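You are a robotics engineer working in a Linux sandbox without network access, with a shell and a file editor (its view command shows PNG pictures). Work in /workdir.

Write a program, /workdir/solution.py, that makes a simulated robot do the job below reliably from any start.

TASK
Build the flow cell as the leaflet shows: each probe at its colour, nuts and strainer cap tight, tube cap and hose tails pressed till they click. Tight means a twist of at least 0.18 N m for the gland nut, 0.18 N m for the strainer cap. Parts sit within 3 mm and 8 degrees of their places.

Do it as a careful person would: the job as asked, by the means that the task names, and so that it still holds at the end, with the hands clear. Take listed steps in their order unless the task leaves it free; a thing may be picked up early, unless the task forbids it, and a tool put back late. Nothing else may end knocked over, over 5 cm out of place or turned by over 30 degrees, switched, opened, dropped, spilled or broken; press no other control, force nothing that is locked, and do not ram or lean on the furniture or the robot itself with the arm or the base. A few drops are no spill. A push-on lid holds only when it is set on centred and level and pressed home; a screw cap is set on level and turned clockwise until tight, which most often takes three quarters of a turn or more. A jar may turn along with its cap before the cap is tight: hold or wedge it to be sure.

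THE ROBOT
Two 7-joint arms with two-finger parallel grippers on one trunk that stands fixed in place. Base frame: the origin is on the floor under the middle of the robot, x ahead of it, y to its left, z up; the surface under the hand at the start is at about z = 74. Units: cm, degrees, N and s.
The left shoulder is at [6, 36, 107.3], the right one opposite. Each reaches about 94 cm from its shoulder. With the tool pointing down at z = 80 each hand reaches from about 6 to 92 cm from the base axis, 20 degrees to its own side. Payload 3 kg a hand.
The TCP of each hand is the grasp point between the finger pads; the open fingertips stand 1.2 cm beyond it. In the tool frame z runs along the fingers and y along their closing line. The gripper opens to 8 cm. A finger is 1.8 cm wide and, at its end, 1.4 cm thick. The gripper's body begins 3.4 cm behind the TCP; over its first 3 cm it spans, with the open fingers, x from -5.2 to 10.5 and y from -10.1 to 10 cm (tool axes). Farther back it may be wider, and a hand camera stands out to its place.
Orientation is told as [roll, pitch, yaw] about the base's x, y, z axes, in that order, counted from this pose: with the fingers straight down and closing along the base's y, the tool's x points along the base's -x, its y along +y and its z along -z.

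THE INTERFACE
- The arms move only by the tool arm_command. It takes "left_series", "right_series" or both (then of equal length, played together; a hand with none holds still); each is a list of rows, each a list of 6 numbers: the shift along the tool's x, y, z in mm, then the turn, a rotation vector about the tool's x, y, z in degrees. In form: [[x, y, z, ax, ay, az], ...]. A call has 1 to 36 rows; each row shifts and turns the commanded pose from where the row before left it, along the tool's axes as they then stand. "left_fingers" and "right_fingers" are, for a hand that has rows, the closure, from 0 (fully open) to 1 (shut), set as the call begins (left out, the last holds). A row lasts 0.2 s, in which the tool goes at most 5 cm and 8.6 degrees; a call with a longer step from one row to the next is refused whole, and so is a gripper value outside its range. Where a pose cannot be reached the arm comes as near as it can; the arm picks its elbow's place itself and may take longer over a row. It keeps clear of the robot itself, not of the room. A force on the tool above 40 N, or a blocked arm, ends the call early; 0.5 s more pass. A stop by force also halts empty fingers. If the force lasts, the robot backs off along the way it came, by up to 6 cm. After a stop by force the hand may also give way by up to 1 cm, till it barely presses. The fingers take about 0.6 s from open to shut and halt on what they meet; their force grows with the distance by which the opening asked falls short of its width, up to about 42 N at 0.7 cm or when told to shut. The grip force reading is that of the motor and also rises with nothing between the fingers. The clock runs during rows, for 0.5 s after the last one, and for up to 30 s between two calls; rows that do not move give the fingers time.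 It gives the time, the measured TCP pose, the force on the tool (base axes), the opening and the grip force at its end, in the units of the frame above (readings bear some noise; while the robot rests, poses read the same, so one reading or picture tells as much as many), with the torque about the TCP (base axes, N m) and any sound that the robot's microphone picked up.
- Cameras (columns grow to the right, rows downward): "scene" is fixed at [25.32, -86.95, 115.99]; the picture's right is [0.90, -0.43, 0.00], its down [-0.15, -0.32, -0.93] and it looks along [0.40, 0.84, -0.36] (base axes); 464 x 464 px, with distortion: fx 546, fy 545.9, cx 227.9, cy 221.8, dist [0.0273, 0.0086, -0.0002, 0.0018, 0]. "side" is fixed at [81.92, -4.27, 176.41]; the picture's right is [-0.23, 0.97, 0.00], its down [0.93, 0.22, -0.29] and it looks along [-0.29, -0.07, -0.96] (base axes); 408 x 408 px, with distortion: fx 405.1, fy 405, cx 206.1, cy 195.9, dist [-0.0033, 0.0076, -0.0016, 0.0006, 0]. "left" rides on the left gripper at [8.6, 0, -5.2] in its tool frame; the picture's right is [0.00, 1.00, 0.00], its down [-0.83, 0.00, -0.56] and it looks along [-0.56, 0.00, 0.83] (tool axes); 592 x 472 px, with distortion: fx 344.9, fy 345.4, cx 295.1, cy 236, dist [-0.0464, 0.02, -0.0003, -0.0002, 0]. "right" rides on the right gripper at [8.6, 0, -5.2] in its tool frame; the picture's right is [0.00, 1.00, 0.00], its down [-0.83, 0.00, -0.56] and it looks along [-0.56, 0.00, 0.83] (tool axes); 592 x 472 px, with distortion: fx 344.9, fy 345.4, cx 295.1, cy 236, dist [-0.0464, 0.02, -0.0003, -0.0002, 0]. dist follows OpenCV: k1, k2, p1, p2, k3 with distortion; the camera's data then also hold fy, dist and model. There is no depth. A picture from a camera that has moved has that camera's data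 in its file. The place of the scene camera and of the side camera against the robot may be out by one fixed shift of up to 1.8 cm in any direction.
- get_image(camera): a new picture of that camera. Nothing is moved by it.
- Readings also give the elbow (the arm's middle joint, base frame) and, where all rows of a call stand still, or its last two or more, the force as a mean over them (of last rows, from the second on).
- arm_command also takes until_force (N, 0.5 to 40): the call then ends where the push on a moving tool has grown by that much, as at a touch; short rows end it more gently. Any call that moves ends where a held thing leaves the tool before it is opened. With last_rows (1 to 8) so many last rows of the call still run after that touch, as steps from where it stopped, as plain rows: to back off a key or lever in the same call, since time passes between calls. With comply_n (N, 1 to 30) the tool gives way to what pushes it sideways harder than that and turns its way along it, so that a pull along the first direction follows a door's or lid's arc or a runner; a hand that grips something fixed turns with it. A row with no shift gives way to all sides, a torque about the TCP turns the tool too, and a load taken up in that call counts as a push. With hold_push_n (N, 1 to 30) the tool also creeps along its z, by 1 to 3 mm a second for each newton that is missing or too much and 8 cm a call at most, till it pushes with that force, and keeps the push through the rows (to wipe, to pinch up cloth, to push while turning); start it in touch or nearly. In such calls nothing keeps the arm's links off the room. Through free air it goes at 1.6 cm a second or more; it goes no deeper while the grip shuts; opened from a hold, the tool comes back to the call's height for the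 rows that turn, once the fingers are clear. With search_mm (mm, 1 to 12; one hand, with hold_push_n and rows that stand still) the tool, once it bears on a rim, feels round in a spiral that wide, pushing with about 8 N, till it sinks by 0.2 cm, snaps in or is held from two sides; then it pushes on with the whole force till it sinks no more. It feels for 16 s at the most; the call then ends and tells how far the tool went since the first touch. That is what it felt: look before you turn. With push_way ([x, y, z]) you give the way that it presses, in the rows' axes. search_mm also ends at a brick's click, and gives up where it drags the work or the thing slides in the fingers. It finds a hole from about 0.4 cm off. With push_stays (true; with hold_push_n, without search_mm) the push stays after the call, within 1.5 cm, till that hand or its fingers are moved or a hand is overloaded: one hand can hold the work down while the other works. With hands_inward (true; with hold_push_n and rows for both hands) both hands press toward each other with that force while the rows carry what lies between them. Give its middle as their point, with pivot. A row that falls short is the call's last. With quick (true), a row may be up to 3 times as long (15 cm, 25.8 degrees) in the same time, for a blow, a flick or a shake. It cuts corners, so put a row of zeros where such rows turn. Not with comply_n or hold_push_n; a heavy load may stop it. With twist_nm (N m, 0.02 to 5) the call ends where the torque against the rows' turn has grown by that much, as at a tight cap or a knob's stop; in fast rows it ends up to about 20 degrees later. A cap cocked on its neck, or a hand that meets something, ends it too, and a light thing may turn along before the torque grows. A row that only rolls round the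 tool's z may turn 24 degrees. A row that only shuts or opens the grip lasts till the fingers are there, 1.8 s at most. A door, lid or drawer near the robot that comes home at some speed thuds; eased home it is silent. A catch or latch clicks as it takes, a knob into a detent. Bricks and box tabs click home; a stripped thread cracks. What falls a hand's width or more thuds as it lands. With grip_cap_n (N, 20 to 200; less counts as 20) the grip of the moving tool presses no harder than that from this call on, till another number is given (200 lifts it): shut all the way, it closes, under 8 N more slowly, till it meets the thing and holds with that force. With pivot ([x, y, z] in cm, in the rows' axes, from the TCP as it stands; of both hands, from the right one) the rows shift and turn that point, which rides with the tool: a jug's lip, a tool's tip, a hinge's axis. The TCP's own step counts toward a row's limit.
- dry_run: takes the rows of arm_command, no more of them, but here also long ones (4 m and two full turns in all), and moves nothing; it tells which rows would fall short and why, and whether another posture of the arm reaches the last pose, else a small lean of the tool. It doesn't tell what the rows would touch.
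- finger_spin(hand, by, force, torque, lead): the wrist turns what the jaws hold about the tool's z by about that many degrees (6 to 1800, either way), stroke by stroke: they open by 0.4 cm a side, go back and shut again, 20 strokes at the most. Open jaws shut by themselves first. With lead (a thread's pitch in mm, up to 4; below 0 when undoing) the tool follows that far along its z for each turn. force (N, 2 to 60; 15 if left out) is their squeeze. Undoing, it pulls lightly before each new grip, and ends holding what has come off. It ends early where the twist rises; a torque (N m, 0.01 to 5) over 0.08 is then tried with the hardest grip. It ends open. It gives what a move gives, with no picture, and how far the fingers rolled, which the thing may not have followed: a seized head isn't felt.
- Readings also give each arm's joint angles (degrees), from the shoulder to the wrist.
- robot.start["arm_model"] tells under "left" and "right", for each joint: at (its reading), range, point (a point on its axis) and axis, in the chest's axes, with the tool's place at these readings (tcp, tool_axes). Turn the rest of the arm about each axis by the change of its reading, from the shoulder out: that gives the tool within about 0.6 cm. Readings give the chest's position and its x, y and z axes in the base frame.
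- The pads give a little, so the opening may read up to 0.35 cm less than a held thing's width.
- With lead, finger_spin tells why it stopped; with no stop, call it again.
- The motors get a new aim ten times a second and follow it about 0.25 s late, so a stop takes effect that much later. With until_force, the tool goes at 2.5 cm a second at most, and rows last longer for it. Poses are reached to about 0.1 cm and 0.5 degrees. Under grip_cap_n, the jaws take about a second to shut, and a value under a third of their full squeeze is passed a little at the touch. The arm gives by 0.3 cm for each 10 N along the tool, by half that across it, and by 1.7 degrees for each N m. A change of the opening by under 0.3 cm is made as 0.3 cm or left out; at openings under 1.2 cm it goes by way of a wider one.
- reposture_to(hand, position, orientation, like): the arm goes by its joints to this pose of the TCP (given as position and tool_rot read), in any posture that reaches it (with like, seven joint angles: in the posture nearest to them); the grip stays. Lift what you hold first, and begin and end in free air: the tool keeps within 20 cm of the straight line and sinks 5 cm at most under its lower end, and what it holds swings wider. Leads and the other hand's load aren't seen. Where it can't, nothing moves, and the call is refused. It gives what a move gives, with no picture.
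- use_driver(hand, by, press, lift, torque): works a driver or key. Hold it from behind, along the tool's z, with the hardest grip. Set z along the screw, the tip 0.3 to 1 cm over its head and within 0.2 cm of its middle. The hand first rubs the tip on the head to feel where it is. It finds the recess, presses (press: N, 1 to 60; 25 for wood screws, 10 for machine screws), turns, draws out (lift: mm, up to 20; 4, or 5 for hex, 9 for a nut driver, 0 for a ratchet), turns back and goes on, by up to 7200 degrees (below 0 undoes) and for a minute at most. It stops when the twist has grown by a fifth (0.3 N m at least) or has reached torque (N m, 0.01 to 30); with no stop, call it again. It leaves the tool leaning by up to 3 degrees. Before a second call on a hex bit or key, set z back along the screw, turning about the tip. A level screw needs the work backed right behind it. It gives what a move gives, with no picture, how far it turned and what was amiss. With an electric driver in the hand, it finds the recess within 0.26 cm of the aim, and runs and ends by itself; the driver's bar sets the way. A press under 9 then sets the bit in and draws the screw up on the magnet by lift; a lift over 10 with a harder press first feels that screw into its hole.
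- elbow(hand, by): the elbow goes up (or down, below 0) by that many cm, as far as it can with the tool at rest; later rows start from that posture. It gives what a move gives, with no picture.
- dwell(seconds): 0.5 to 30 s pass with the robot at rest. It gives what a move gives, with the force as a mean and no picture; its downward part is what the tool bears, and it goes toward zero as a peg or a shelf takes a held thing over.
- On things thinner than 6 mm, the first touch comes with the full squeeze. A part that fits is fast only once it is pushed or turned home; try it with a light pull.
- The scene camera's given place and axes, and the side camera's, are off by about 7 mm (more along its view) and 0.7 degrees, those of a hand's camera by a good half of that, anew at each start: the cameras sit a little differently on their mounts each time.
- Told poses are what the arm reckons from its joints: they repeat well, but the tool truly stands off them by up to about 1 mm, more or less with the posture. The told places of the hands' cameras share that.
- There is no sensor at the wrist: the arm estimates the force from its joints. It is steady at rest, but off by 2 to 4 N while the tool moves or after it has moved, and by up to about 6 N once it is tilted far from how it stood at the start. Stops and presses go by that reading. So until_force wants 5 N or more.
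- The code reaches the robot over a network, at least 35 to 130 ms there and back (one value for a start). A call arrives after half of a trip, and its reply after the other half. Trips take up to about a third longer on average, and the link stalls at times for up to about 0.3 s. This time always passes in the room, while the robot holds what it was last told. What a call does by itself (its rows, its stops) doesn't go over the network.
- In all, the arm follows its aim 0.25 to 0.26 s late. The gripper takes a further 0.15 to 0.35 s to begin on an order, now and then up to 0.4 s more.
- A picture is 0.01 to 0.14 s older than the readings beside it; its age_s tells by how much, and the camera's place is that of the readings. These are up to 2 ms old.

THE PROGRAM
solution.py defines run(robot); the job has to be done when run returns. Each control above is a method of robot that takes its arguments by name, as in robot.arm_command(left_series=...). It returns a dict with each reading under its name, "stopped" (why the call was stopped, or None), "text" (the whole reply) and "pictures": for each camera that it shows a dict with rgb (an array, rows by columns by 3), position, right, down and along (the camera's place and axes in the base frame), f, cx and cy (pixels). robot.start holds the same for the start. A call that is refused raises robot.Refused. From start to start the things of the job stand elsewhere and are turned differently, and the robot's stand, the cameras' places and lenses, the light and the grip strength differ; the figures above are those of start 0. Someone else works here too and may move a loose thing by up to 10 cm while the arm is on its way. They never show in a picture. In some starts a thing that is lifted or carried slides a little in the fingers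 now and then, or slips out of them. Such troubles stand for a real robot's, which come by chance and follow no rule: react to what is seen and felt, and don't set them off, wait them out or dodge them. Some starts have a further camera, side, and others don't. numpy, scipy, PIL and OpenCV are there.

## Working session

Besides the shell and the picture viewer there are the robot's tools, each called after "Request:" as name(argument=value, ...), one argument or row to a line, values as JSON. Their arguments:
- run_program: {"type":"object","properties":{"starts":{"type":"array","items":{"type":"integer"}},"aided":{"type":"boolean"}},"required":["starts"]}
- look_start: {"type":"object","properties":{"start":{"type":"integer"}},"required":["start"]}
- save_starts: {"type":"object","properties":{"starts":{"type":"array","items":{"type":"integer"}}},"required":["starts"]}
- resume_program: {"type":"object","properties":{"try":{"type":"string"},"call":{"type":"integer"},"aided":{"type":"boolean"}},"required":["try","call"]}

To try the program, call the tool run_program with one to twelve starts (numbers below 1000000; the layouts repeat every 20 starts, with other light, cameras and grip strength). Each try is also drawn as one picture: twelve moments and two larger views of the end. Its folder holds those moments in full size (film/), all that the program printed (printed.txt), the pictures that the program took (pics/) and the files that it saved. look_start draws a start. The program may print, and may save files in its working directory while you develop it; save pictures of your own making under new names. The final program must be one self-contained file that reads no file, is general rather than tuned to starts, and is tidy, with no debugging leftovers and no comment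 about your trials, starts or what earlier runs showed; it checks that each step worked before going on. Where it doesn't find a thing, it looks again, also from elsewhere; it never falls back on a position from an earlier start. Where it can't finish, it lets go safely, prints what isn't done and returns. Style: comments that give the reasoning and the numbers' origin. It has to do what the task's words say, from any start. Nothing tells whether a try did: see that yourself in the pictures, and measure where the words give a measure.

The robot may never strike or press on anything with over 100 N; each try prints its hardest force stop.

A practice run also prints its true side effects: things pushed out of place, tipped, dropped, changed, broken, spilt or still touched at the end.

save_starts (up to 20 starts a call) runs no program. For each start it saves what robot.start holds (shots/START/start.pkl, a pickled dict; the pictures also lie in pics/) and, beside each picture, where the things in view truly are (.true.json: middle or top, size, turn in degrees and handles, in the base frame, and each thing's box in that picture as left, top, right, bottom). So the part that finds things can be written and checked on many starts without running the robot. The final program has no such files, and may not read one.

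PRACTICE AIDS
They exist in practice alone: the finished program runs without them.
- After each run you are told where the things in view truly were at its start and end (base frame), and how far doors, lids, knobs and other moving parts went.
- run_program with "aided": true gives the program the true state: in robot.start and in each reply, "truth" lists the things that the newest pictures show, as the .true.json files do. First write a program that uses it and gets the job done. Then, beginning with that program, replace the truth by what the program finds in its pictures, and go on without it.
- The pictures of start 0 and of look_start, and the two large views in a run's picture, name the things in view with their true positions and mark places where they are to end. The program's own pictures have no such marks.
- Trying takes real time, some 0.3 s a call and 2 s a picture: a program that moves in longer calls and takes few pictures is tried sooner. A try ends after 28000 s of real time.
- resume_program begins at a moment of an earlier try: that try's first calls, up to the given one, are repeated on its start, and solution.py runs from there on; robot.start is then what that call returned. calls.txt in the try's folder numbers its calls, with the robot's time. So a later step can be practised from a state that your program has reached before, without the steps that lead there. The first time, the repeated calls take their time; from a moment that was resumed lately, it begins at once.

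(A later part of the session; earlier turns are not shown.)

```bash
cd /workdir && cat src/80_job.py
```

```text
# ------------------------------------------------------------------ the job

# Each arm's first pictures: the place (for the left arm), the distance, the yaw and the lean.
SURVEY = (((62, 42), 36, 0, 12), ((64, 36), 32, -75, 15), ((62, 20), 36, 0, 12), ((70, 2), 38, -15, 0))
# Its pictures of the block: the distance, the yaw, the lean and the fingers' opening.
CALIBRATION = ((26, 0, 10, 8), (24, -90, 10, 4), (20, -45, 5, 2))
# Where a lost part is looked for; the pictures of neighbouring places overlap.
SEARCH = grid((50, 70), (-50, -25, 0, 25, 50), [TABLE])
# The TCP's height for turning: the tips are on the nut, and the palm is 0.3 above the probes.
TURNING = 82.25
PITCH = 0.15


class Lost(Exception):
    """Something that the job needs is nowhere to be seen."""


class Job:
    """Each step is chosen from what is known then, so after a mishap the work simply goes on from there."""

    def __init__(self, robot):
        readings = dict(robot.start)
        self.robot, self.arms = robot, [Arm(robot, name, readings) for name in SIDE]
        self.arm = self.arms[0]      # the one at work; the other is parked
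        self.bench, self.seats = Bench(), []
        self.doubts = []             # places where something may have moved
        self.misses = []             # parts that were not found or not caught where they were seen
        self.shifts = Counter()      # how often parts were moved out of the way for each seat
        self.block_moved = False

    def planner(self, seat=None):
        return Planner(self.arms, self.bench, seat)

    def use(self, arm):
        for other in self.arms:
            if other is not arm:
                other.park(self.bench.obstacles())
        self.arm = arm
        return arm

    def reach(self, arm, tool, **options):
        """Brings a hand to a pose, and lets it settle there."""
        self.use(arm).travel(tool, self.bench.obstacles(), still=2, **options)

    def look_from(self, arm, tool, **options):
        self.reach(arm, tool, **options)
        return arm.look()

    def looks_at(self, place, distance, count, leans=(12,)):
        arm, tools = self.planner().viewpoints(place, distance, count, leans)
        for tool in tools:
            view = self.look_from(arm, tool)
            yield view.without([arm.held.carried(view.tool)] if arm.held else [])

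    # ............................................................. looking

    def survey(self, swivel):
        """Finds everything and calibrates both cameras; another swivel gives other viewpoints."""
        bench, wide, close, fits = self.bench, {}, {}, {}

        def look(arm, place, distance, yaw, lean, gap=8):
            tool = arm.within_reach(viewpoint(place, distance, arm.side * (yaw - swivel), lean))
            return self.look_from(arm, arm.lifted(tool, bench.obstacles()), gap=gap)

        for arm in self.arms:
            wide[arm] = [look(arm, (x, arm.side * y, TABLE + 1), *how) for (x, y), *how in SURVEY]
        middle = [view for arm in self.arms for view in wide[arm][2:]]
        bench.leaflet = flat(*find_leaflet(middle).values)
        guess = find_block(middle).values
        for arm in reversed(self.arms):
            close[arm] = [look(arm, (*guess[:2], BAR[1][2]), *how) for how in CALIBRATION]
            mount, fit = calibrate(close[arm], guess)
            if fit.share < 0.75:
                mount, fit = calibrate(close[arm], find_block(close[arm]).values)
            if fit.share < 0.65:
                raise Failed(f"the {arm.name} camera finds only {fit.share:.0%} of the block's edges")
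            arm.mount, fits[arm] = mount, fit
        blocks = np.array([flat(*fit.values[:4]) for fit in fits.values()])
        agreed = blocks[:, :3, 3].mean(0) * (1, 1, 0)
        bench.block = flat(*agreed[:2], bearing(blocks[:, :3, 0].mean(0)))
        for arm, block in zip(fits, blocks):
            change = agreed - block[:3, 3]
            arm.offset, arm.aim = arm.offset + change, shifted(arm.aim, change)
            for view in wide[arm] + close[arm]:
                view.tool = shifted(view.tool, change)
                view.set_mount(arm.mount)
        bench.leaflet = flat(*find_leaflet(middle).values)
        bench.trays = {arm.name: flat(*find_tray(wide[arm][:3], arm.name).values) for arm in self.arms}
        self.seats = leaflet_steps(label_colours(close[self.arm], bench.block))
        self.take_stock([view for views in wide.values() for view in views])

    def missing(self):
        """The parts that are still needed and whose place is not known."""
        known = self.bench.loose + [arm.held for arm in self.arms if arm.held]
        return (Counter(seat.kind for seat in self.seats if seat not in self.bench.fitted)
                - Counter(part.kind for part in known))

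    def times_missed(self, part):
        return sum(miss.kind is part.kind and norm(miss.middle - part.middle) < 0.7 for miss in self.misses)

    def take_stock(self, views):
        """Brings the list of loose parts up to date, as far as these pictures show them."""
        before, doubtful = self.bench.loose, []
        loose = self.bench.loose = []
        for part in before:
            near = showing(views, part.middle)
            again = relocate(near, part) if len(near) > 1 else part
            (loose if again else doubtful).append(again or part)
        # What was missed three times is something else that looks like a part.
        lookalikes = [part for part in self.misses if self.times_missed(part) > 2]
        for on_block in (False, True):
            loose += find_parts(views, self.missing(), self.bench, loose + lookalikes, on_block)
        # A part that shows neither here nor elsewhere may merely be hidden.
        for part in doubtful:
            if self.missing()[part.kind]:
                loose.append(part)

    def review(self, place):
        place = np.clip(place, (44, -58, TABLE + 1), (74, 58, TABLE + 1))
        self.take_stock(list(self.looks_at(place, 28, 3)))

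    def search(self, kinds):
        """Looks all over the bench, from near the hand outward, until no part of these kinds is missing."""
        for place in sorted(SEARCH, key=lambda place: norm(place - self.arm.aim[:3, 3])):
            if not any(self.missing()[kind] for kind in kinds):
                return
            self.review(place)

    def find_block_again(self):
        views = list(self.looks_at(self.bench.block[:3, 3] + TABLE * Z, 36, 2))
        fit = find_block(views)
        if fit.share < 0.45:
            raise Failed("the block is not to be seen")
        self.bench.move_block(flat(*fit.values))
        self.block_moved = False

    def register(self, view, seat):
        """Measures the seat in the very picture that guides the hand, so that the camera's errors cancel."""
        bench = self.bench
        block, fit = refit_block([view.without(bench.fitted.values())], bench.block, PORTS[seat.port][0])
        if fit.share < 0.4:
            self.block_moved = True
            raise Failed(f"only {fit.share:.0%} of the block's edges are where they were")
        bench.move_block(block)

    def inspect(self, seat):
        """Looks whether the part that was let go at a seat is in it."""
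        kind, bench = seat.kind, self.bench
        middle = seat.expected(bench).middle
        if kind is FLOAT:
            # It shows only from straight above, through the tube's mouth.
            views, depth = self.looks_at(middle, 19, 2, (28.5,)), 0
        else:
            views, depth = self.looks_at(middle, 19, 2), seat.entry - seat.home
            if norm((self.arm.aim[:3, 3] - middle)[:2]) < 3:
                views = chain([self.arm.look()], views)
        part = None
        for view in views:
            self.register(view, seat)
            part = find_in_port([view], seat.expected(bench), depth) or part
            # The task allows 0.3; a thread or a catch takes a part in from somewhat higher.
            limit = seat.let_go + 0.4 if seat.finish else seat.home + 0.3
            if part and (kind is FLOAT or part.at(0)[2] < limit):
                bench.fitted[seat] = part if seat.finish else seat.settled(part)
                seat.visited, seat.done = False, not seat.finish
                return
        seat.visited = False
        if part:
            bench.loose.append(part)
            raise Failed(f"it stands {part.at(0)[2] - seat.home:.1f} cm too high")
        raise Failed("it is not to be seen in its place", near=middle)

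    # ............................................................ handling

    def choose_and_fetch(self, seat):
        """Takes up a part for the seat, or first one that is in the way or about to be shut in."""
        planner = self.planner(seat)
        parts = [part for part in self.bench.loose if part.kind is seat.kind]
        move = planner.fetching(parts, self.arms)
        if self.shifts[seat] < 4:
            for other in planner.shut_in(self.seats) if move.arm else planner.blockers(parts):
                aside = self.planner().fetching([other], self.arms)
                if aside.arm:
                    self.shifts[seat] += 1
                    return self.fetch(aside, None)
        if not move.arm:
            raise Failed(f"there is no room to take the {seat.kind.name}", near=parts[0].middle)
        self.fetch(move, seat)

    def fetch(self, move, seat):
        arm, seen, bench = move.arm, move.part, self.bench
        yaw = yaw_and_lean(move.tool)[0]
        views = []
        if seen.lying:
            # Seen along its length alone, its slope cannot be told.
            side = min((arm.lifted(viewpoint(seen.middle, 18, yaw + way, 12), bench.obstacles())
                        for way in (-70, 70)), key=arm.strain)
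            views += [self.look_from(arm, side)] if arm.strain(side) < np.inf else []
        views.append(self.look_from(arm, raised(move.tool, 5), gap=move.gap))
        # A part that was found again just where the close look had missed it is believed.
        part = relocate(views, seen) or (seen if self.times_missed(seen) else None)
        bench.forget(seen)
        if part is None:
            self.misses.append(seen)
            raise Failed(f"the {seen.kind.name} is no longer where it was", near=seen.middle)
        bench.loose.append(part)
        move = self.planner(seat).fetching([part], [arm], (yaw, yaw - 8, yaw + 8))
        if not move.arm:
            raise Failed(f"the {part.kind.name} cannot be taken from this side")
        self.reach(arm, raised(move.tool, 3.5), gap=move.gap)
        bench.forget(part)
        try:
            if arm.lower(move.tool, 0.5, 10) > 0.35:
                raise Failed(f"the hand met something on its way down to the {part.kind.name}")
            off = moved(inverse(arm.pose), move.tool[:3, 3])
            arm.grip(move.held.carried(frame(off * (1, 0, 1))))
        except Failed as trouble:
            self.misses.append(part)
            raise Failed(str(trouble), near=part.middle) from None
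        arm.go(raised(arm.aim, 2.5), arm.lifted(raised(arm.aim, 2.5), bench.obstacles()), step=2.5)

    def deliver(self, arm, seat):
        """Takes the part in a hand one step on: into its seat, to the other hand, or onto the bench."""
        arm.go(arm.lifted(arm.aim, self.bench.obstacles()), still=1)
        arm.held = refit_held(arm.look(), arm.held)
        move = self.planner(seat if arm.held.kind is seat.kind else None).onward(arm, arm.held)
        if move.arm is arm:
            self.insert(move, seat)
        elif move.arm:
            self.hand_over(arm, move)
        else:
            self.put_down(arm)

    def put_down(self, arm):
        seat = next(seat for seat in self.seats if seat.kind is arm.held.kind and not seat.done)
        move = self.planner(seat).setting_down(arm, arm.held)
        if not move.arm:
            raise Failed(f"there is no room to put the {arm.held.kind.name} down")
        self.reach(arm, raised(move.tool, 2))
        arm.lower(raised(move.tool, -0.4), 0.2, 6)
        arm.release(move.gap)
        self.bench.loose.append(move.part)
        arm.go(raised(arm.aim, 3), step=1.5)

    def hand_over(self, giver, move):
        taker, new = move.arm, move.held
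        yaw, lean = yaw_and_lean(move.tool)
        view = self.look_from(giver, meeting_pose(giver, -2 * lean))
        giver.held = refit_held(view, move.part)
        top = new.kind.length
        if norm(giver.held.at(top) - move.part.at(top)) > 0.35:
            return     # it has slid, so the handover is planned anew
        part = giver.held.carried(view.tool)

        def taking(back):
            return carrying(new, top, part.at(top), yaw, lean) @ frame(-back * Z)

        self.arm = taker
        taker.travel(taking(12), self.bench.obstacles(), gap=move.gap)
        try:
            taker.go(taking(3.5), step=2.5, still=2)
            # The taker's own camera measures the end that stands out of the giver's fingers.
            end = refit([taker.look()], replace(part, sunk=new.kind.tips - 0.3), (0.15, 0.15, 0.15, 2, 2), (8, 5, 3, 2), top)
            part = replace(end, sunk=-1.0) if end.fit.share > 0.4 else part
            if taker.lower(taking(0), 0.4) > 0.3:
                raise Failed("the hands met too early")
            held = part.carried(inverse(taker.pose))
            taker.grip(held.placed(along(held.at(0) * (1, 0, 1), held.axis * (1, 0, 1))))
            giver.release(giver.gap + 1.5)
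        finally:
            empty = taker if giver.held else giver
            empty.go(empty.aim @ frame(-9 * Z), step=2)
            self.arm = giver if giver.held else taker
        self.use(taker)

    def line_up(self, move, seat):
        """Brings a held part just over its opening, by sight; gives the move that is left."""
        arm, yaw = move.arm, yaw_and_lean(move.tool)[0]
        arm.held = move.held

        def over(rise):
            return shifted(move.tool, seat.place(self.bench, seat.entry + rise) - moved(move.tool, move.held.at(0)))

        for attempt, rise in enumerate((2.5, 0.45, 0.45, 0.45)):
            if attempt > 1:
                arm.go(over(1.2))     # the joints stick: a small step sideways alone is not followed
            view = self.look_from(arm, over(rise))
            arm.held = refit_held(view, arm.held)
            view = view.without([arm.held.carried(view.tool)])
            self.register(view, seat)
            if seat.mate and attempt == 0:
                # A part in a port has some play, and it is its mouth that counts.
                mate = self.bench.fitted[seat.mate]
                mate = refit([view], mate, (0.06, 0.06, 0.05, 1, 1), (6, 4, 3, 2), mate.sunk)
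                if mate.fit.share > 0.35:
                    self.bench.fitted[seat.mate] = seat.mate.settled(mate)
            move = self.planner(seat).seating(arm, arm.held, [yaw])
            if not move.arm:
                raise Failed("it has shifted in the fingers")
            miss = inverse(view.tool) @ over(rise)
            if attempt and norm((over(rise) - view.tool)[:2, 3]) < 0.07 and angle_between(miss[:3, 2], Z) < 1.5:
                break
        return move

    def insert(self, move, seat):
        move = self.line_up(move, seat)
        arm = move.arm
        seat.visited, arm.heard = True, ""
        # It aims 0.15 too deep, so that the part is felt to bear. A stop 0.3 early is a rim.
        for force in (8, 10, 13):
            if arm.lower(raised(move.tool, -0.15), 0.25, force) < 0.45:
                break
            # Feeling about would only drag a probe's seal along.
            if seat.kind not in PROBES.values():
                arm.feel_in()
        else:
            seat.visited = False
            raise Failed(f"it sticks {(arm.aim - move.tool)[2, 3]:.1f} cm short of its seat")
        seat.felt = True
        if seat.finish == "click" and moved(move.tool, move.held.at(0))[2] < seat.let_go + 0.05:
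            arm.press()
        arm.release(move.gap)
        if seat.finish == "click" and arm.clicked:
            self.bench.fitted[seat], seat.visited, seat.done = seat.expected(self.bench), False, True
        arm.go(raised(arm.aim, 5), step=2.5, still=1)

    def press_home(self, seat):
        """Presses a part that has not clicked yet with the shut fingertips."""
        move = self.planner(seat).pressing()
        if move.arm:
            arm = move.arm
            self.register(self.look_from(arm, raised(move.tool, 4), gap=0, grip_cap_n=20), seat)
            self.reach(arm, raised(move.tool, 1))
            arm.heard = ""
            arm.lower(raised(move.tool, -0.8), 0.2)
            arm.press()
            arm.go(raised(arm.aim, 4), step=2.5, still=1)
            seat.done = arm.clicked
        if not seat.done:
            raise Failed("it did not click")

    def tighten(self, seat):
        """Turns a nut or cap clockwise, stroke by stroke, until two strokes in a row meet a firm twist.

        The stop is set to 0.5 N m, as the torque reading wanders by 0.2; that is well over the 0.18
        asked for. Fingers that slip before it still twist harder than 0.18, so the turning also
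        ends after 1800 degrees: the thread is three turns long. The picture then has the last word.
        """
        arm, low, high = self.planner(seat).turning(TURNING)
        if not arm:
            raise Failed("there is no room to turn it")
        kind, bench = seat.kind, self.bench
        gap = 2 * kind.radius + 1.1

        def start(rise):
            return frame(replace(seat, mate=None).place(bench, TURNING + rise), tool_axes(high, 0))

        self.register(self.look_from(arm, start(4), gap=gap), seat)
        self.reach(arm, start(2))
        if arm.lower(start(0.15), 0.4, 10) > 0.35:
            raise Failed("the hand met something on its way down to it")
        turned = stops = 0
        while True:
            arm.grip(top_hold(kind, 0, kind.length - 0.8))
            try:
                before = arm.unwrapped_yaw(arm.pose)
                # The stop comes late in fast rows, so they slow down toward the thread's end.
                stopped = arm.roll(high - low, 24 if turned < 500 and not stops else 12, PITCH, twist_nm=0.5)
                stroke = before - arm.unwrapped_yaw(arm.pose)
            finally:
                arm.release(gap)
            turned += stroke
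            stops = (stops + 1 if stroke < 70 else 1) if stopped else 0
            if stops == 2 or turned > 1800:
                break
            arm.roll(-stroke)
            arm.go(start(0.15 if turned < 500 else 0.05), still=1)
        arm.go(raised(arm.aim, 5), step=2.5, still=2)
        view = arm.look()
        self.register(view, seat)
        part = find_in_port([view], seat.expected(bench), 1.0)
        if part is None or part.at(0)[2] > seat.home + 0.25:
            raise Failed(f"it is not seen to be down after {turned:.0f} degrees")
        bench.fitted[seat], seat.done = seat.settled(part), True

    # .......................................................... the sequence

    def advance(self, seat):
        """One step toward finishing a seat."""
        holders = [arm for arm in self.arms if arm.held]
        if self.block_moved:
            self.find_block_again()
        elif holders:
            self.deliver(self.use(holders[0]), seat)
        elif seat in self.bench.fitted:
            try:
                (self.tighten if seat.finish == "turn" else self.press_home)(seat)
            finally:
                if not seat.done:
                    del self.bench.fitted[seat]
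                    seat.visited = True
        elif seat.visited:
            self.inspect(seat)
        elif self.doubts:
            self.review(self.doubts.pop())
        elif any(part.kind is seat.kind for part in self.bench.loose):
            self.choose_and_fetch(seat)
        else:
            self.recover_lost(seat)

    def recover_lost(self, seat):
        count = self.missing()[seat.kind]
        self.search([seat.kind])
        if self.missing()[seat.kind] < count:
            return
        if seat.felt:
            print(f"{seat} was felt to go in and is nowhere else, but no picture confirms it.")
            self.bench.fitted[seat], seat.done = seat.expected(self.bench), not seat.finish
        elif self.misses:
            self.misses.clear()
        else:
            raise Lost(f"no {seat.kind.name} is to be seen on the bench")

    def attempt(self, what, step, *arguments):
        """Runs a step. If it fails, notes how and where, and gives False."""
        try:
            step(*arguments)
            return True
        except (Failed, self.robot.Refused) as trouble:
            print(f"{what}: {trouble}")
            for arm in self.arms:
                arm.aim = arm.pose
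            self.arm.mishaps.append(self.arm.aim)
            if getattr(trouble, "near", None) is not None:
                self.doubts.append(np.array(trouble.near))
            return False

    def build(self):
        if not any(self.attempt("Survey", self.survey, swivel) for swivel in (0, 15, 30)):
            raise Lost("the block is not to be seen clearly")
        # A part whose place is unknown could be knocked over.
        self.attempt("Search", self.search, KINDS)
        for seat in self.seats:
            for _ in range(45):     # a seat takes 3 to 5 steps, and a mishap as many again
                self.attempt(f"At {seat}", self.advance, seat)
                if seat.done:
                    break
            else:
                raise Lost(f"{seat} could not be finished")

    def stand_back(self):
        for arm in self.arms:
            for _ in range(3):
                if arm.held:
                    self.attempt("Letting go", self.put_down, arm)
        for arm in sorted(self.arms, key=lambda arm: arm is not self.arm):
            self.attempt("Parking", arm.park, self.bench.obstacles())


def run(robot):
    job = Job(robot)
    try:
        job.build()
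    except Lost as reason:
        print(f"Stopping: {reason}.")
    job.stand_back()
    undone = [str(seat) for seat in job.seats if not seat.done] if job.seats else ["everything"]
    print("Not done: " + "; ".join(undone) if undone else "The flow cell is built.")
```

```bash
cd /workdir && cat src/70_plan.py
```

```text
# ---------------------------------------------------------------- planning

@dataclass(eq=False)
class Seat:
    """Where a part belongs. The heights are those of its foot."""
    kind: Kind
    port: object
    entry: float              # it meets the opening
    let_go: float             # it rests by itself
    home: float               # it is tight or has clicked
    sunk: float = -1.0        # so much of it is then hidden
    mate: "Seat" = None       # the part that it goes on or into
    finish: str = ""          # "turn" or "click"
    visited: bool = False     # a part was lowered here, and nobody has looked since
    felt: bool = False        # a part was felt to go in
    done: bool = False

    def __str__(self):
        port = f"probe port {self.port + 1}" if isinstance(self.port, int) else f"the {self.port} port"
        return f"the {self.kind.name} at {port}"

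    def place(self, bench, height):
        """The point at this height on the line along which the part goes in."""
        if mate := bench.fitted.get(self.mate):
            return mate.at((height - mate.at(0)[2]) / mate.axis[2])
        return np.append(moved(bench.block, PORTS[self.port][0])[:2], height)

    def expected(self, bench):
        return Part(self.kind, frame(self.place(bench, self.home)), sunk=self.sunk)

    def settled(self, part):
        """The height of a part that is down is known better than a picture can tell it."""
        return part.placed(raised(part.pose, self.home - part.at(0)[2]))


def leaflet_steps(colours):
    """The seats in the leaflet's order; colours are those of the three probe ports' labels."""
    seals = [Seat(SEAL, port, 79.8, 79.1, 79.1, 0.75) for port in range(3)]
    probes = [Seat(PROBES[colours[seal.port]], seal.port, 80.7, 76.45, 76.45, 4.25, seal) for seal in seals]
    probes.sort(key=lambda seat: KINDS.index(seat.kind))
    # A nut is let go 0.3 above its thread: any lower, and the palm would meet the probe.
    nuts = [Seat(NUT, probe.port, 85.35, 79.6, 78.9, mate=probe, finish="turn") for probe in probes]
    screen = Seat(SCREEN, "strainer", 79.6, 75.8, 75.8, 3.85)
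    tube = Seat(TUBE, "sight", 78.78, 75.8, 75.8, 3.05)
    return [*seals, *probes, *nuts,
            screen, Seat(CAP, "strainer", 81.2, 78.93, 78.45, mate=screen, finish="turn"),
            tube, Seat(FLOAT, "sight", 85.4, 84.75, 78.4, mate=tube),
            Seat(LID, "sight", 85.4, 84.7, 84.45, mate=tube, finish="click"),
            *(Seat(TAIL, port, 77.2, 76.15, 76.0, 1.2, finish="click") for port in ("in", "out"))]


@dataclass
class Move:
    """A pose in which a hand takes a part or lets it go; the cost includes what has to follow."""
    cost: float = np.inf
    arm: Arm = None
    tool: np.ndarray = None
    gap: float = 0.0          # how wide the fingers stand open there
    held: Part = None
    part: Part = None


# A plain grasp in free space costs about 1; each further step makes a mishap likelier.
HANDOVER, PUT_STANDING, PUT_LYING, PUT_INVERTED, PUT_ANYHOW = 7, 7, 20, 30, 45
YAWS = tuple(range(-180, 180, 15))
LEANS = (0, -12, 12, -24, 24)
# Low over the bench the camera (at -27) or the box opposite it (at 48) comes down to the fingertips.
LOW_LEANS = (-27, 48)
HAND_SPAN = 15     # things farther than this from a part are clear of the hand that takes it
MEETING = np.array([61, 0, 99])     # where the hands meet; their cameras then clear the cell


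def cheapest(*moves):
    return min(moves, key=lambda move: move.cost, default=Move())


def crowding(clearance):
    return clearance ** -2 if clearance > 0.35 else np.inf


def best_pose(arm, tools, width, prisms, bound=np.inf, asides=(0,)):
    """The cheapest of these poses for fingers that open round something of this width."""
    best = Move(bound)
    for cost, tool in sorted(((arm.strain(tool), tool) for tool in tools), key=lambda pair: pair[0]):
        if cost + 0.5 >= best.cost:
            break
        body = np.vstack([moved(tool, HAND_BODY), arm.posture(tool)[0] + WRIST_BALL])
        cost += crowding(room(body, (0.9, 0.35), prisms))
        # Something tall between the camera and the fingers spoils the pictures.
        sight = np.linspace(moved(tool, 1.2 * Z), moved(tool, TOLD_MOUNT[:3, 3]), 10)[3:] + 1.5 * Z
        cost += 1.5 * max(0, 1 - room(sight, (0.8, 0.8), prisms))
        for aside, spare in [(aside, 1.2) for aside in asides] + [(0, 0.7)]:
            if cost + 0.25 < best.cost:
                pose, gap = tool @ frame(aside * Y), round(width + spare, 1) if width else 0.0
                total = cost + crowding(room(moved(pose, finger_points(gap)), (0.3, 0.03), prisms))
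                best = cheapest(best, Move(total, arm, pose, gap))
    return best if best.arm else Move()


def hold(kind, angle, height, depth):
    """A part in the tool frame that is upright when the hand leans by this angle.

    At this height on it, its axis crosses the tool's, depth beyond the TCP.
    """
    axis = turn(Y, -angle) @ -Z
    return Part(kind, along(depth * Z - height * axis, axis))


def top_hold(kind, angle, tips):
    """A hold from above, with the fingers' lowest corner at this height on the part."""
    return hold(kind, angle, tips + overhang(angle) - 0.5 * np.cos(np.radians(angle)), 0.5)


def hold_angle(held):
    """The lean at which a held part is upright; one held by its ends counts as lying."""
    return 90.0 if endwise(held) else float(np.degrees(np.arctan2(held.axis[0], -held.axis[2])))


def hold_cost(held):
    """A short contact is unsure, and so is one with a collar just beside the pads."""
    width, touched = contact(held)
    return 0.3 / touched ** 2 if touched > 0.34 and contact(held, 0.2)[0] == width else np.inf


def both_ways(part):
    return (part, part.reversed()) if part.kind.alike else (part,)


def carrying(held, height, point, yaw, lean):
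    """The tool pose that brings this height on a held part to a point."""
    axes = tool_axes(yaw, lean)
    return frame(point - axes @ held.at(height), axes)


def grasps(part, floor):
    """The ways of taking a part: (cost, hold, yaws, lean). A lift keeps the tips off low things."""
    kind = part.kind

    def depth(height, lean, lift):
        centre = part.at(height)[2]
        tips = max(floor + 0.15, centre - 0.9) + lift
        return (tips + overhang(lean) - centre) / np.cos(np.radians(lean))

    for lift in (0, 0.35, 0.7):
        if not part.lying:
            for lean in (*LEANS, 36, LOW_LEANS[1]):
                held = (top_hold(kind, lean, kind.tips + lift) if part.upright
                        else top_hold(kind, lean, 0.6 * kind.length + lift).reversed())
                yield 2 * lift + abs(lean) / 20, held, YAWS, lean
            continue
        # A stubby part is best taken aslant, so that it can be stood up; any other crosswise.
        heights = (kind.length / 2 + spaced(0, 0.7, 0.35) if kind.stubby
                   else (kind.across, 1, kind.length - 1))
        for angle, height in product((*range(-138, -41, 12), 63, *range(78, 139, 12)), heights):
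            lean = angle - np.sign(angle) * angle_between(part.axis, Z)
            if LOW_LEANS[0] - 4 < lean < LOW_LEANS[1] + 4:
                held = hold(kind, angle, height, depth(height, lean, lift))
                cost = 2 * lift + abs(lean) / 40 + (not kind.stubby and height != kind.across)
                # Pads that meet it askew turn it square as they close.
                for askew in (0, -12, 12, -24, 24):
                    yield cost + abs(askew) / 4, held, [bearing(part.axis) + 180 * (angle > 0) + askew], lean
        # Where a wall leaves no room beside it, it can be moved by its ends.
        for lean, way, askew in product(LEANS, (Y, -Y), (0, -12, 12)) if kind.length < 6 and lift < 0.5 else ():
            held = Part(kind, along(depth(kind.length / 2, lean, lift) * Z - kind.length / 2 * way, way))
            yield 4 * lift + abs(lean) / 20 + abs(askew) / 4, held, [bearing(part.axis) - 90 * way[1] + askew], lean


def rests(held):
    """The ways of putting a held part down: (cost, lean, its tilt when it has come to rest).

    It may be let go tilted by 0.6 of the angle at which it would tip over the other way.
    """
    if endwise(held):
        return [(PUT_LYING, 0, 90)]
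    kind, ways = held.kind, []
    tipping = np.degrees(np.arctan2(kind.drums[0][2], kind.length / 2))
    inverted = PUT_STANDING if kind.alike else PUT_INVERTED if kind.stubby else np.inf
    for tilt, cost in ((0, PUT_STANDING), (90, PUT_LYING), (-90, PUT_LYING), (180, inverted)):
        exact = wrapped(hold_angle(held) - tilt)
        lean = float(np.clip(exact, *LOW_LEANS))
        limit = min(30, 0.6 * (90 - tipping if tilt % 180 else tipping))
        lowest = (held.skin() @ tool_axes(0, lean)[2]).min()
        if cost < np.inf and abs(exact - lean) <= limit and lowest < 0.5 - overhang(lean):
            ways.append((cost + 2 * abs(exact - lean) / limit, lean, tilt))
    return sorted(ways) or [(PUT_ANYHOW, 0, np.copysign(90, hold_angle(held)))]


def meeting_pose(arm, spread):
    """The hands meet in a V of this angle, cameras outside; under 87 degrees they would touch."""
    return frame(MEETING, tool_axes(-90 * arm.side, -spread / 2))


class Planner:
    """Finds the next move for a seat's part; with no seat, for a part that is only in the way."""

    def __init__(self, arms, bench, seat=None):
        self.arms, self.bench, self.seat, self.prisms = arms, bench, seat, bench.obstacles()
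        self.onward_costs = {}

    def seating(self, arm, held, yaws=YAWS):
        """Into its seat; a part that is held too low is let go some way short of it."""
        seat, best = self.seat, Move()
        held = min(both_ways(held), key=lambda part: abs(hold_angle(part)))
        lean = hold_angle(held)
        for short in (0, 0.2, 0.4, 0.6) if abs(lean) < 32 else ():
            cost = 6 * short + abs(lean) / 20
            foot = seat.place(self.bench, seat.let_go + short * (seat.entry - seat.let_go))
            if cost + 0.5 < best.cost:
                tools = [carrying(held, 0, foot, yaw, lean) for yaw in yaws]
                move = best_pose(arm, tools, contact(held)[0], self.prisms, best.cost - cost)
                best = cheapest(best, replace(move, cost=move.cost + cost, held=held))
        return best

    def taking(self, giver, held):
        """Over to the other hand, which takes the part by its top, clear of the giver's fingers."""
        taker, = (arm for arm in self.arms if arm is not giver)
        best = Move()
        for part, angle in product(both_ways(held), LEANS):
            spread = (-hold_angle(part) - angle) % 360
            if not 87 <= spread <= 185 or endwise(part):
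                continue
            giving, taking = meeting_pose(giver, spread), meeting_pose(taker, spread)
            for lift in spaced(0, 1, 0.125):
                new = top_hold(held.kind, angle, held.kind.tips + lift)
                tool = carrying(new, 0, moved(giving, part.at(0)), *yaw_and_lean(taking))
                fingers = moved(inverse(tool) @ giving, finger_points(2.0))
                if fingers[abs(fingers[:, 0]) < 1.3, 2].min(initial=9) > 1.2 + 0.3:
                    cost = HANDOVER + hold_cost(new)
                    if cost + 1 < best.cost:
                        cost += self.seating(taker, new).cost
                        best = cheapest(best, Move(cost, taker, tool, contact(new)[0] + 1.4, new, part))
                    break
        return best

    def onward_cost(self, arm, held):
        """The cost of going on from this hold, by whichever way."""
        key = arm, held.pose[:3, 2:].round(1).tobytes()
        if key not in self.onward_costs:
            self.onward_costs[key] = self.onward(arm, held).cost
        return self.onward_costs[key]

    def onward(self, arm, held):
        """The seating or the handover that comes next, or a move with no arm to put the part down."""
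        best = Move(rests(held)[0][0] + 4)
        if self.seat:
            best = cheapest(best, self.seating(arm, held))
        if self.seat and best.cost > HANDOVER:
            best = cheapest(best, self.taking(arm, held))
        return best

    def fetching(self, parts, arms, yaws=None):
        """The best grasp of any of these parts."""
        best = Move()
        for part in (way for part in parts for way in (both_ways(part) if part.lying else [part])):
            prisms = np.vstack([self.prisms, np.float32(part_prisms(part))])
            ways = sorted(grasps(part, self.bench.floor_at(part.middle)), key=lambda way: way[0])
            for (cost, held, free_yaws, lean), arm in product(ways, arms):
                cost += hold_cost(held)
                least = cost + (HANDOVER if part.lying else 1)
                if least + 0.5 >= best.cost:
                    continue
                height = (0.5 * Z - held.at(0)) @ held.axis
                tools = [carrying(held, height, part.at(height), yaw, lean)
                         for yaw in (yaws if yaws and not part.lying else free_yaws)]
                move = best_pose(arm, tools, contact(held)[0], prisms, best.cost - least, (0, -0.35, 0.35))
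                if move.arm:
                    cost += move.cost + self.onward_cost(arm, held)
                    best = cheapest(best, replace(move, cost=cost, held=held, part=part))
        return best

    def blockers(self, parts):
        """The loose parts round these, which cannot be taken; first those whose going would help."""
        def distance(other):
            return min(norm((other.middle - part.middle)[:2]) for part in parts)

        def cost_without(other):
            bench = replace(self.bench, loose=[part for part in self.bench.loose if part is not other])
            cost = Planner(self.arms, bench, self.seat).fetching(parts, self.arms).cost
            return min(cost, 2 * PUT_ANYHOW) + distance(other) - other.middle[2]

        return sorted((other for other in self.bench.loose if other not in parts and distance(other) < HAND_SPAN),
                      key=cost_without)

    def shut_in(self, seats):
        """The loose parts for later seats that could hardly be taken once this seat is filled."""
        fitted = {**self.bench.fitted, self.seat: self.seat.expected(self.bench)}
        for part in self.bench.loose:
            if part.kind is not self.seat.kind and norm((part.middle - fitted[self.seat].middle)[:2]) < HAND_SPAN:
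                seat = next(seat for seat in seats if seat.kind is part.kind and not seat.done)
                later = Planner(self.arms, replace(self.bench, loose=[part], fitted=fitted), seat)
                if later.fetching([part], self.arms).cost > PUT_LYING + 4:
                    yield part

    def free_spots(self, count):
        """Places on the table or in a tray that are far from everything, and from each other."""
        spots = grid(spaced(48, 72, 3), spaced(-45, 45, 3), [0])
        spots[:, 2] = [self.bench.floor_at(spot) for spot in spots]
        apart = np.where(self.prisms[:, -1] > spots[:, 2:] + 0.05, distances(spots, self.prisms), 10).min(1)
        scores = np.where((apart > 4) & (spots[:, 2] <= TRAY_FLOOR), np.minimum(apart, 10), -np.inf)
        return spots[peaks(scores - abs(spots[:, 1]) / 15, spots, count, 14)]

    def setting_down(self, arm, held):
        """Onto the bench, so that the next grasp of it is a good one."""
        kind, best = held.kind, Move()
        for (_, lean, tilt), spot in product(rests(held), self.free_spots(5)):
            lowest = ((np.vstack([held.skin(), finger_points(2.0) + 0.1 * Z]) - held.middle)
                      @ tool_axes(0, lean)[2]).min()
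            for yaws in np.split(np.array(YAWS), 4 if tilt % 180 else 1):
                tools = [carrying(held, kind.length / 2, spot - lowest * Z, yaw, lean) for yaw in yaws]
                move = best_pose(arm, tools, contact(held)[0], self.prisms, best.cost - 2)
                if move.arm:
                    axis = (unit(held.carried(move.tool).axis * (1, 1, 0) + 1e-6 * X) if tilt % 180
                            else -Z if tilt and not kind.alike else Z)
                    middle = spot + (kind.radius if tilt % 180 else kind.length / 2) * Z
                    part = Part(kind, along(middle - kind.length / 2 * axis, axis))
                    ahead = min(self.fetching([part], self.arms).cost, 2 * PUT_INVERTED)
                    best = cheapest(best, replace(move, cost=move.cost + ahead, held=held, part=part))
        return best

    def turning(self, height):
        """The arm and the range of yaws for the longest free stroke round the seat's axis."""
        place, best = self.seat.place(self.bench, height), (0, None, 0, 0)
        for arm in self.arms:
            tools = sorted((frame(place, tool_axes(yaw, 0)) for yaw in range(-180, 180, 10)), key=arm.unwrapped_yaw)
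            costs = [best_pose(arm, [tool], 2 * self.seat.kind.radius - 0.1, self.prisms).cost for tool in tools]
            for free, run in groupby(range(len(tools)), key=lambda k: costs[k] < 9):
                run = list(run)
                low, high = arm.unwrapped_yaw(tools[run[0]]), arm.unwrapped_yaw(tools[run[-1]])
                worth = (high - low) / (4 + np.mean([costs[k] for k in run])) if free and high - low > 35 else 0
                best = max(best, (worth, arm, low, high), key=lambda entry: entry[0])
        return best[1:]

    def pressing(self):
        """Shut fingertips on top of the seat's part; a leaning hand touches with their lower edge."""
        top = self.seat.place(self.bench, self.bench.fitted[self.seat].at(self.seat.kind.length)[2] + 0.1)
        best = Move()
        for arm, lean in product(self.arms, LEANS):
            touch = np.array([-0.9 * np.sign(lean), 0, 1.2])
            tools = [frame(top - tool_axes(yaw, lean) @ touch, tool_axes(yaw, lean)) for yaw in YAWS]
            move = best_pose(arm, tools, 0, self.prisms, best.cost - abs(lean) / 8)
            best = cheapest(best, replace(move, cost=move.cost + abs(lean) / 8))
        return best

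    def viewpoints(self, point, distance, count, leans):
        """An arm, and poses from which its camera sees a point from different sides."""
        def outlook(arm):
            tools = [viewpoint(point, distance, yaw, lean) for yaw in YAWS for lean in leans]
            costs = np.array([arm.strain(arm.lifted(tool, self.prisms)) for tool in tools])
            sides = np.array([tool[:3, 1] for tool in tools])
            picked = peaks(-costs, sides, count, 1.2)     # a chord of 1.2 is some 75 degrees
            return sum(costs[picked]) + 10 * (count - len(picked)), arm, [tools[k] for k in picked]

        _, arm, tools = min(map(outlook, self.arms), key=lambda entry: entry[0])
        return arm, [arm.lifted(tool, self.prisms) for tool in sorted(tools, key=arm.unwrapped_yaw)]
```

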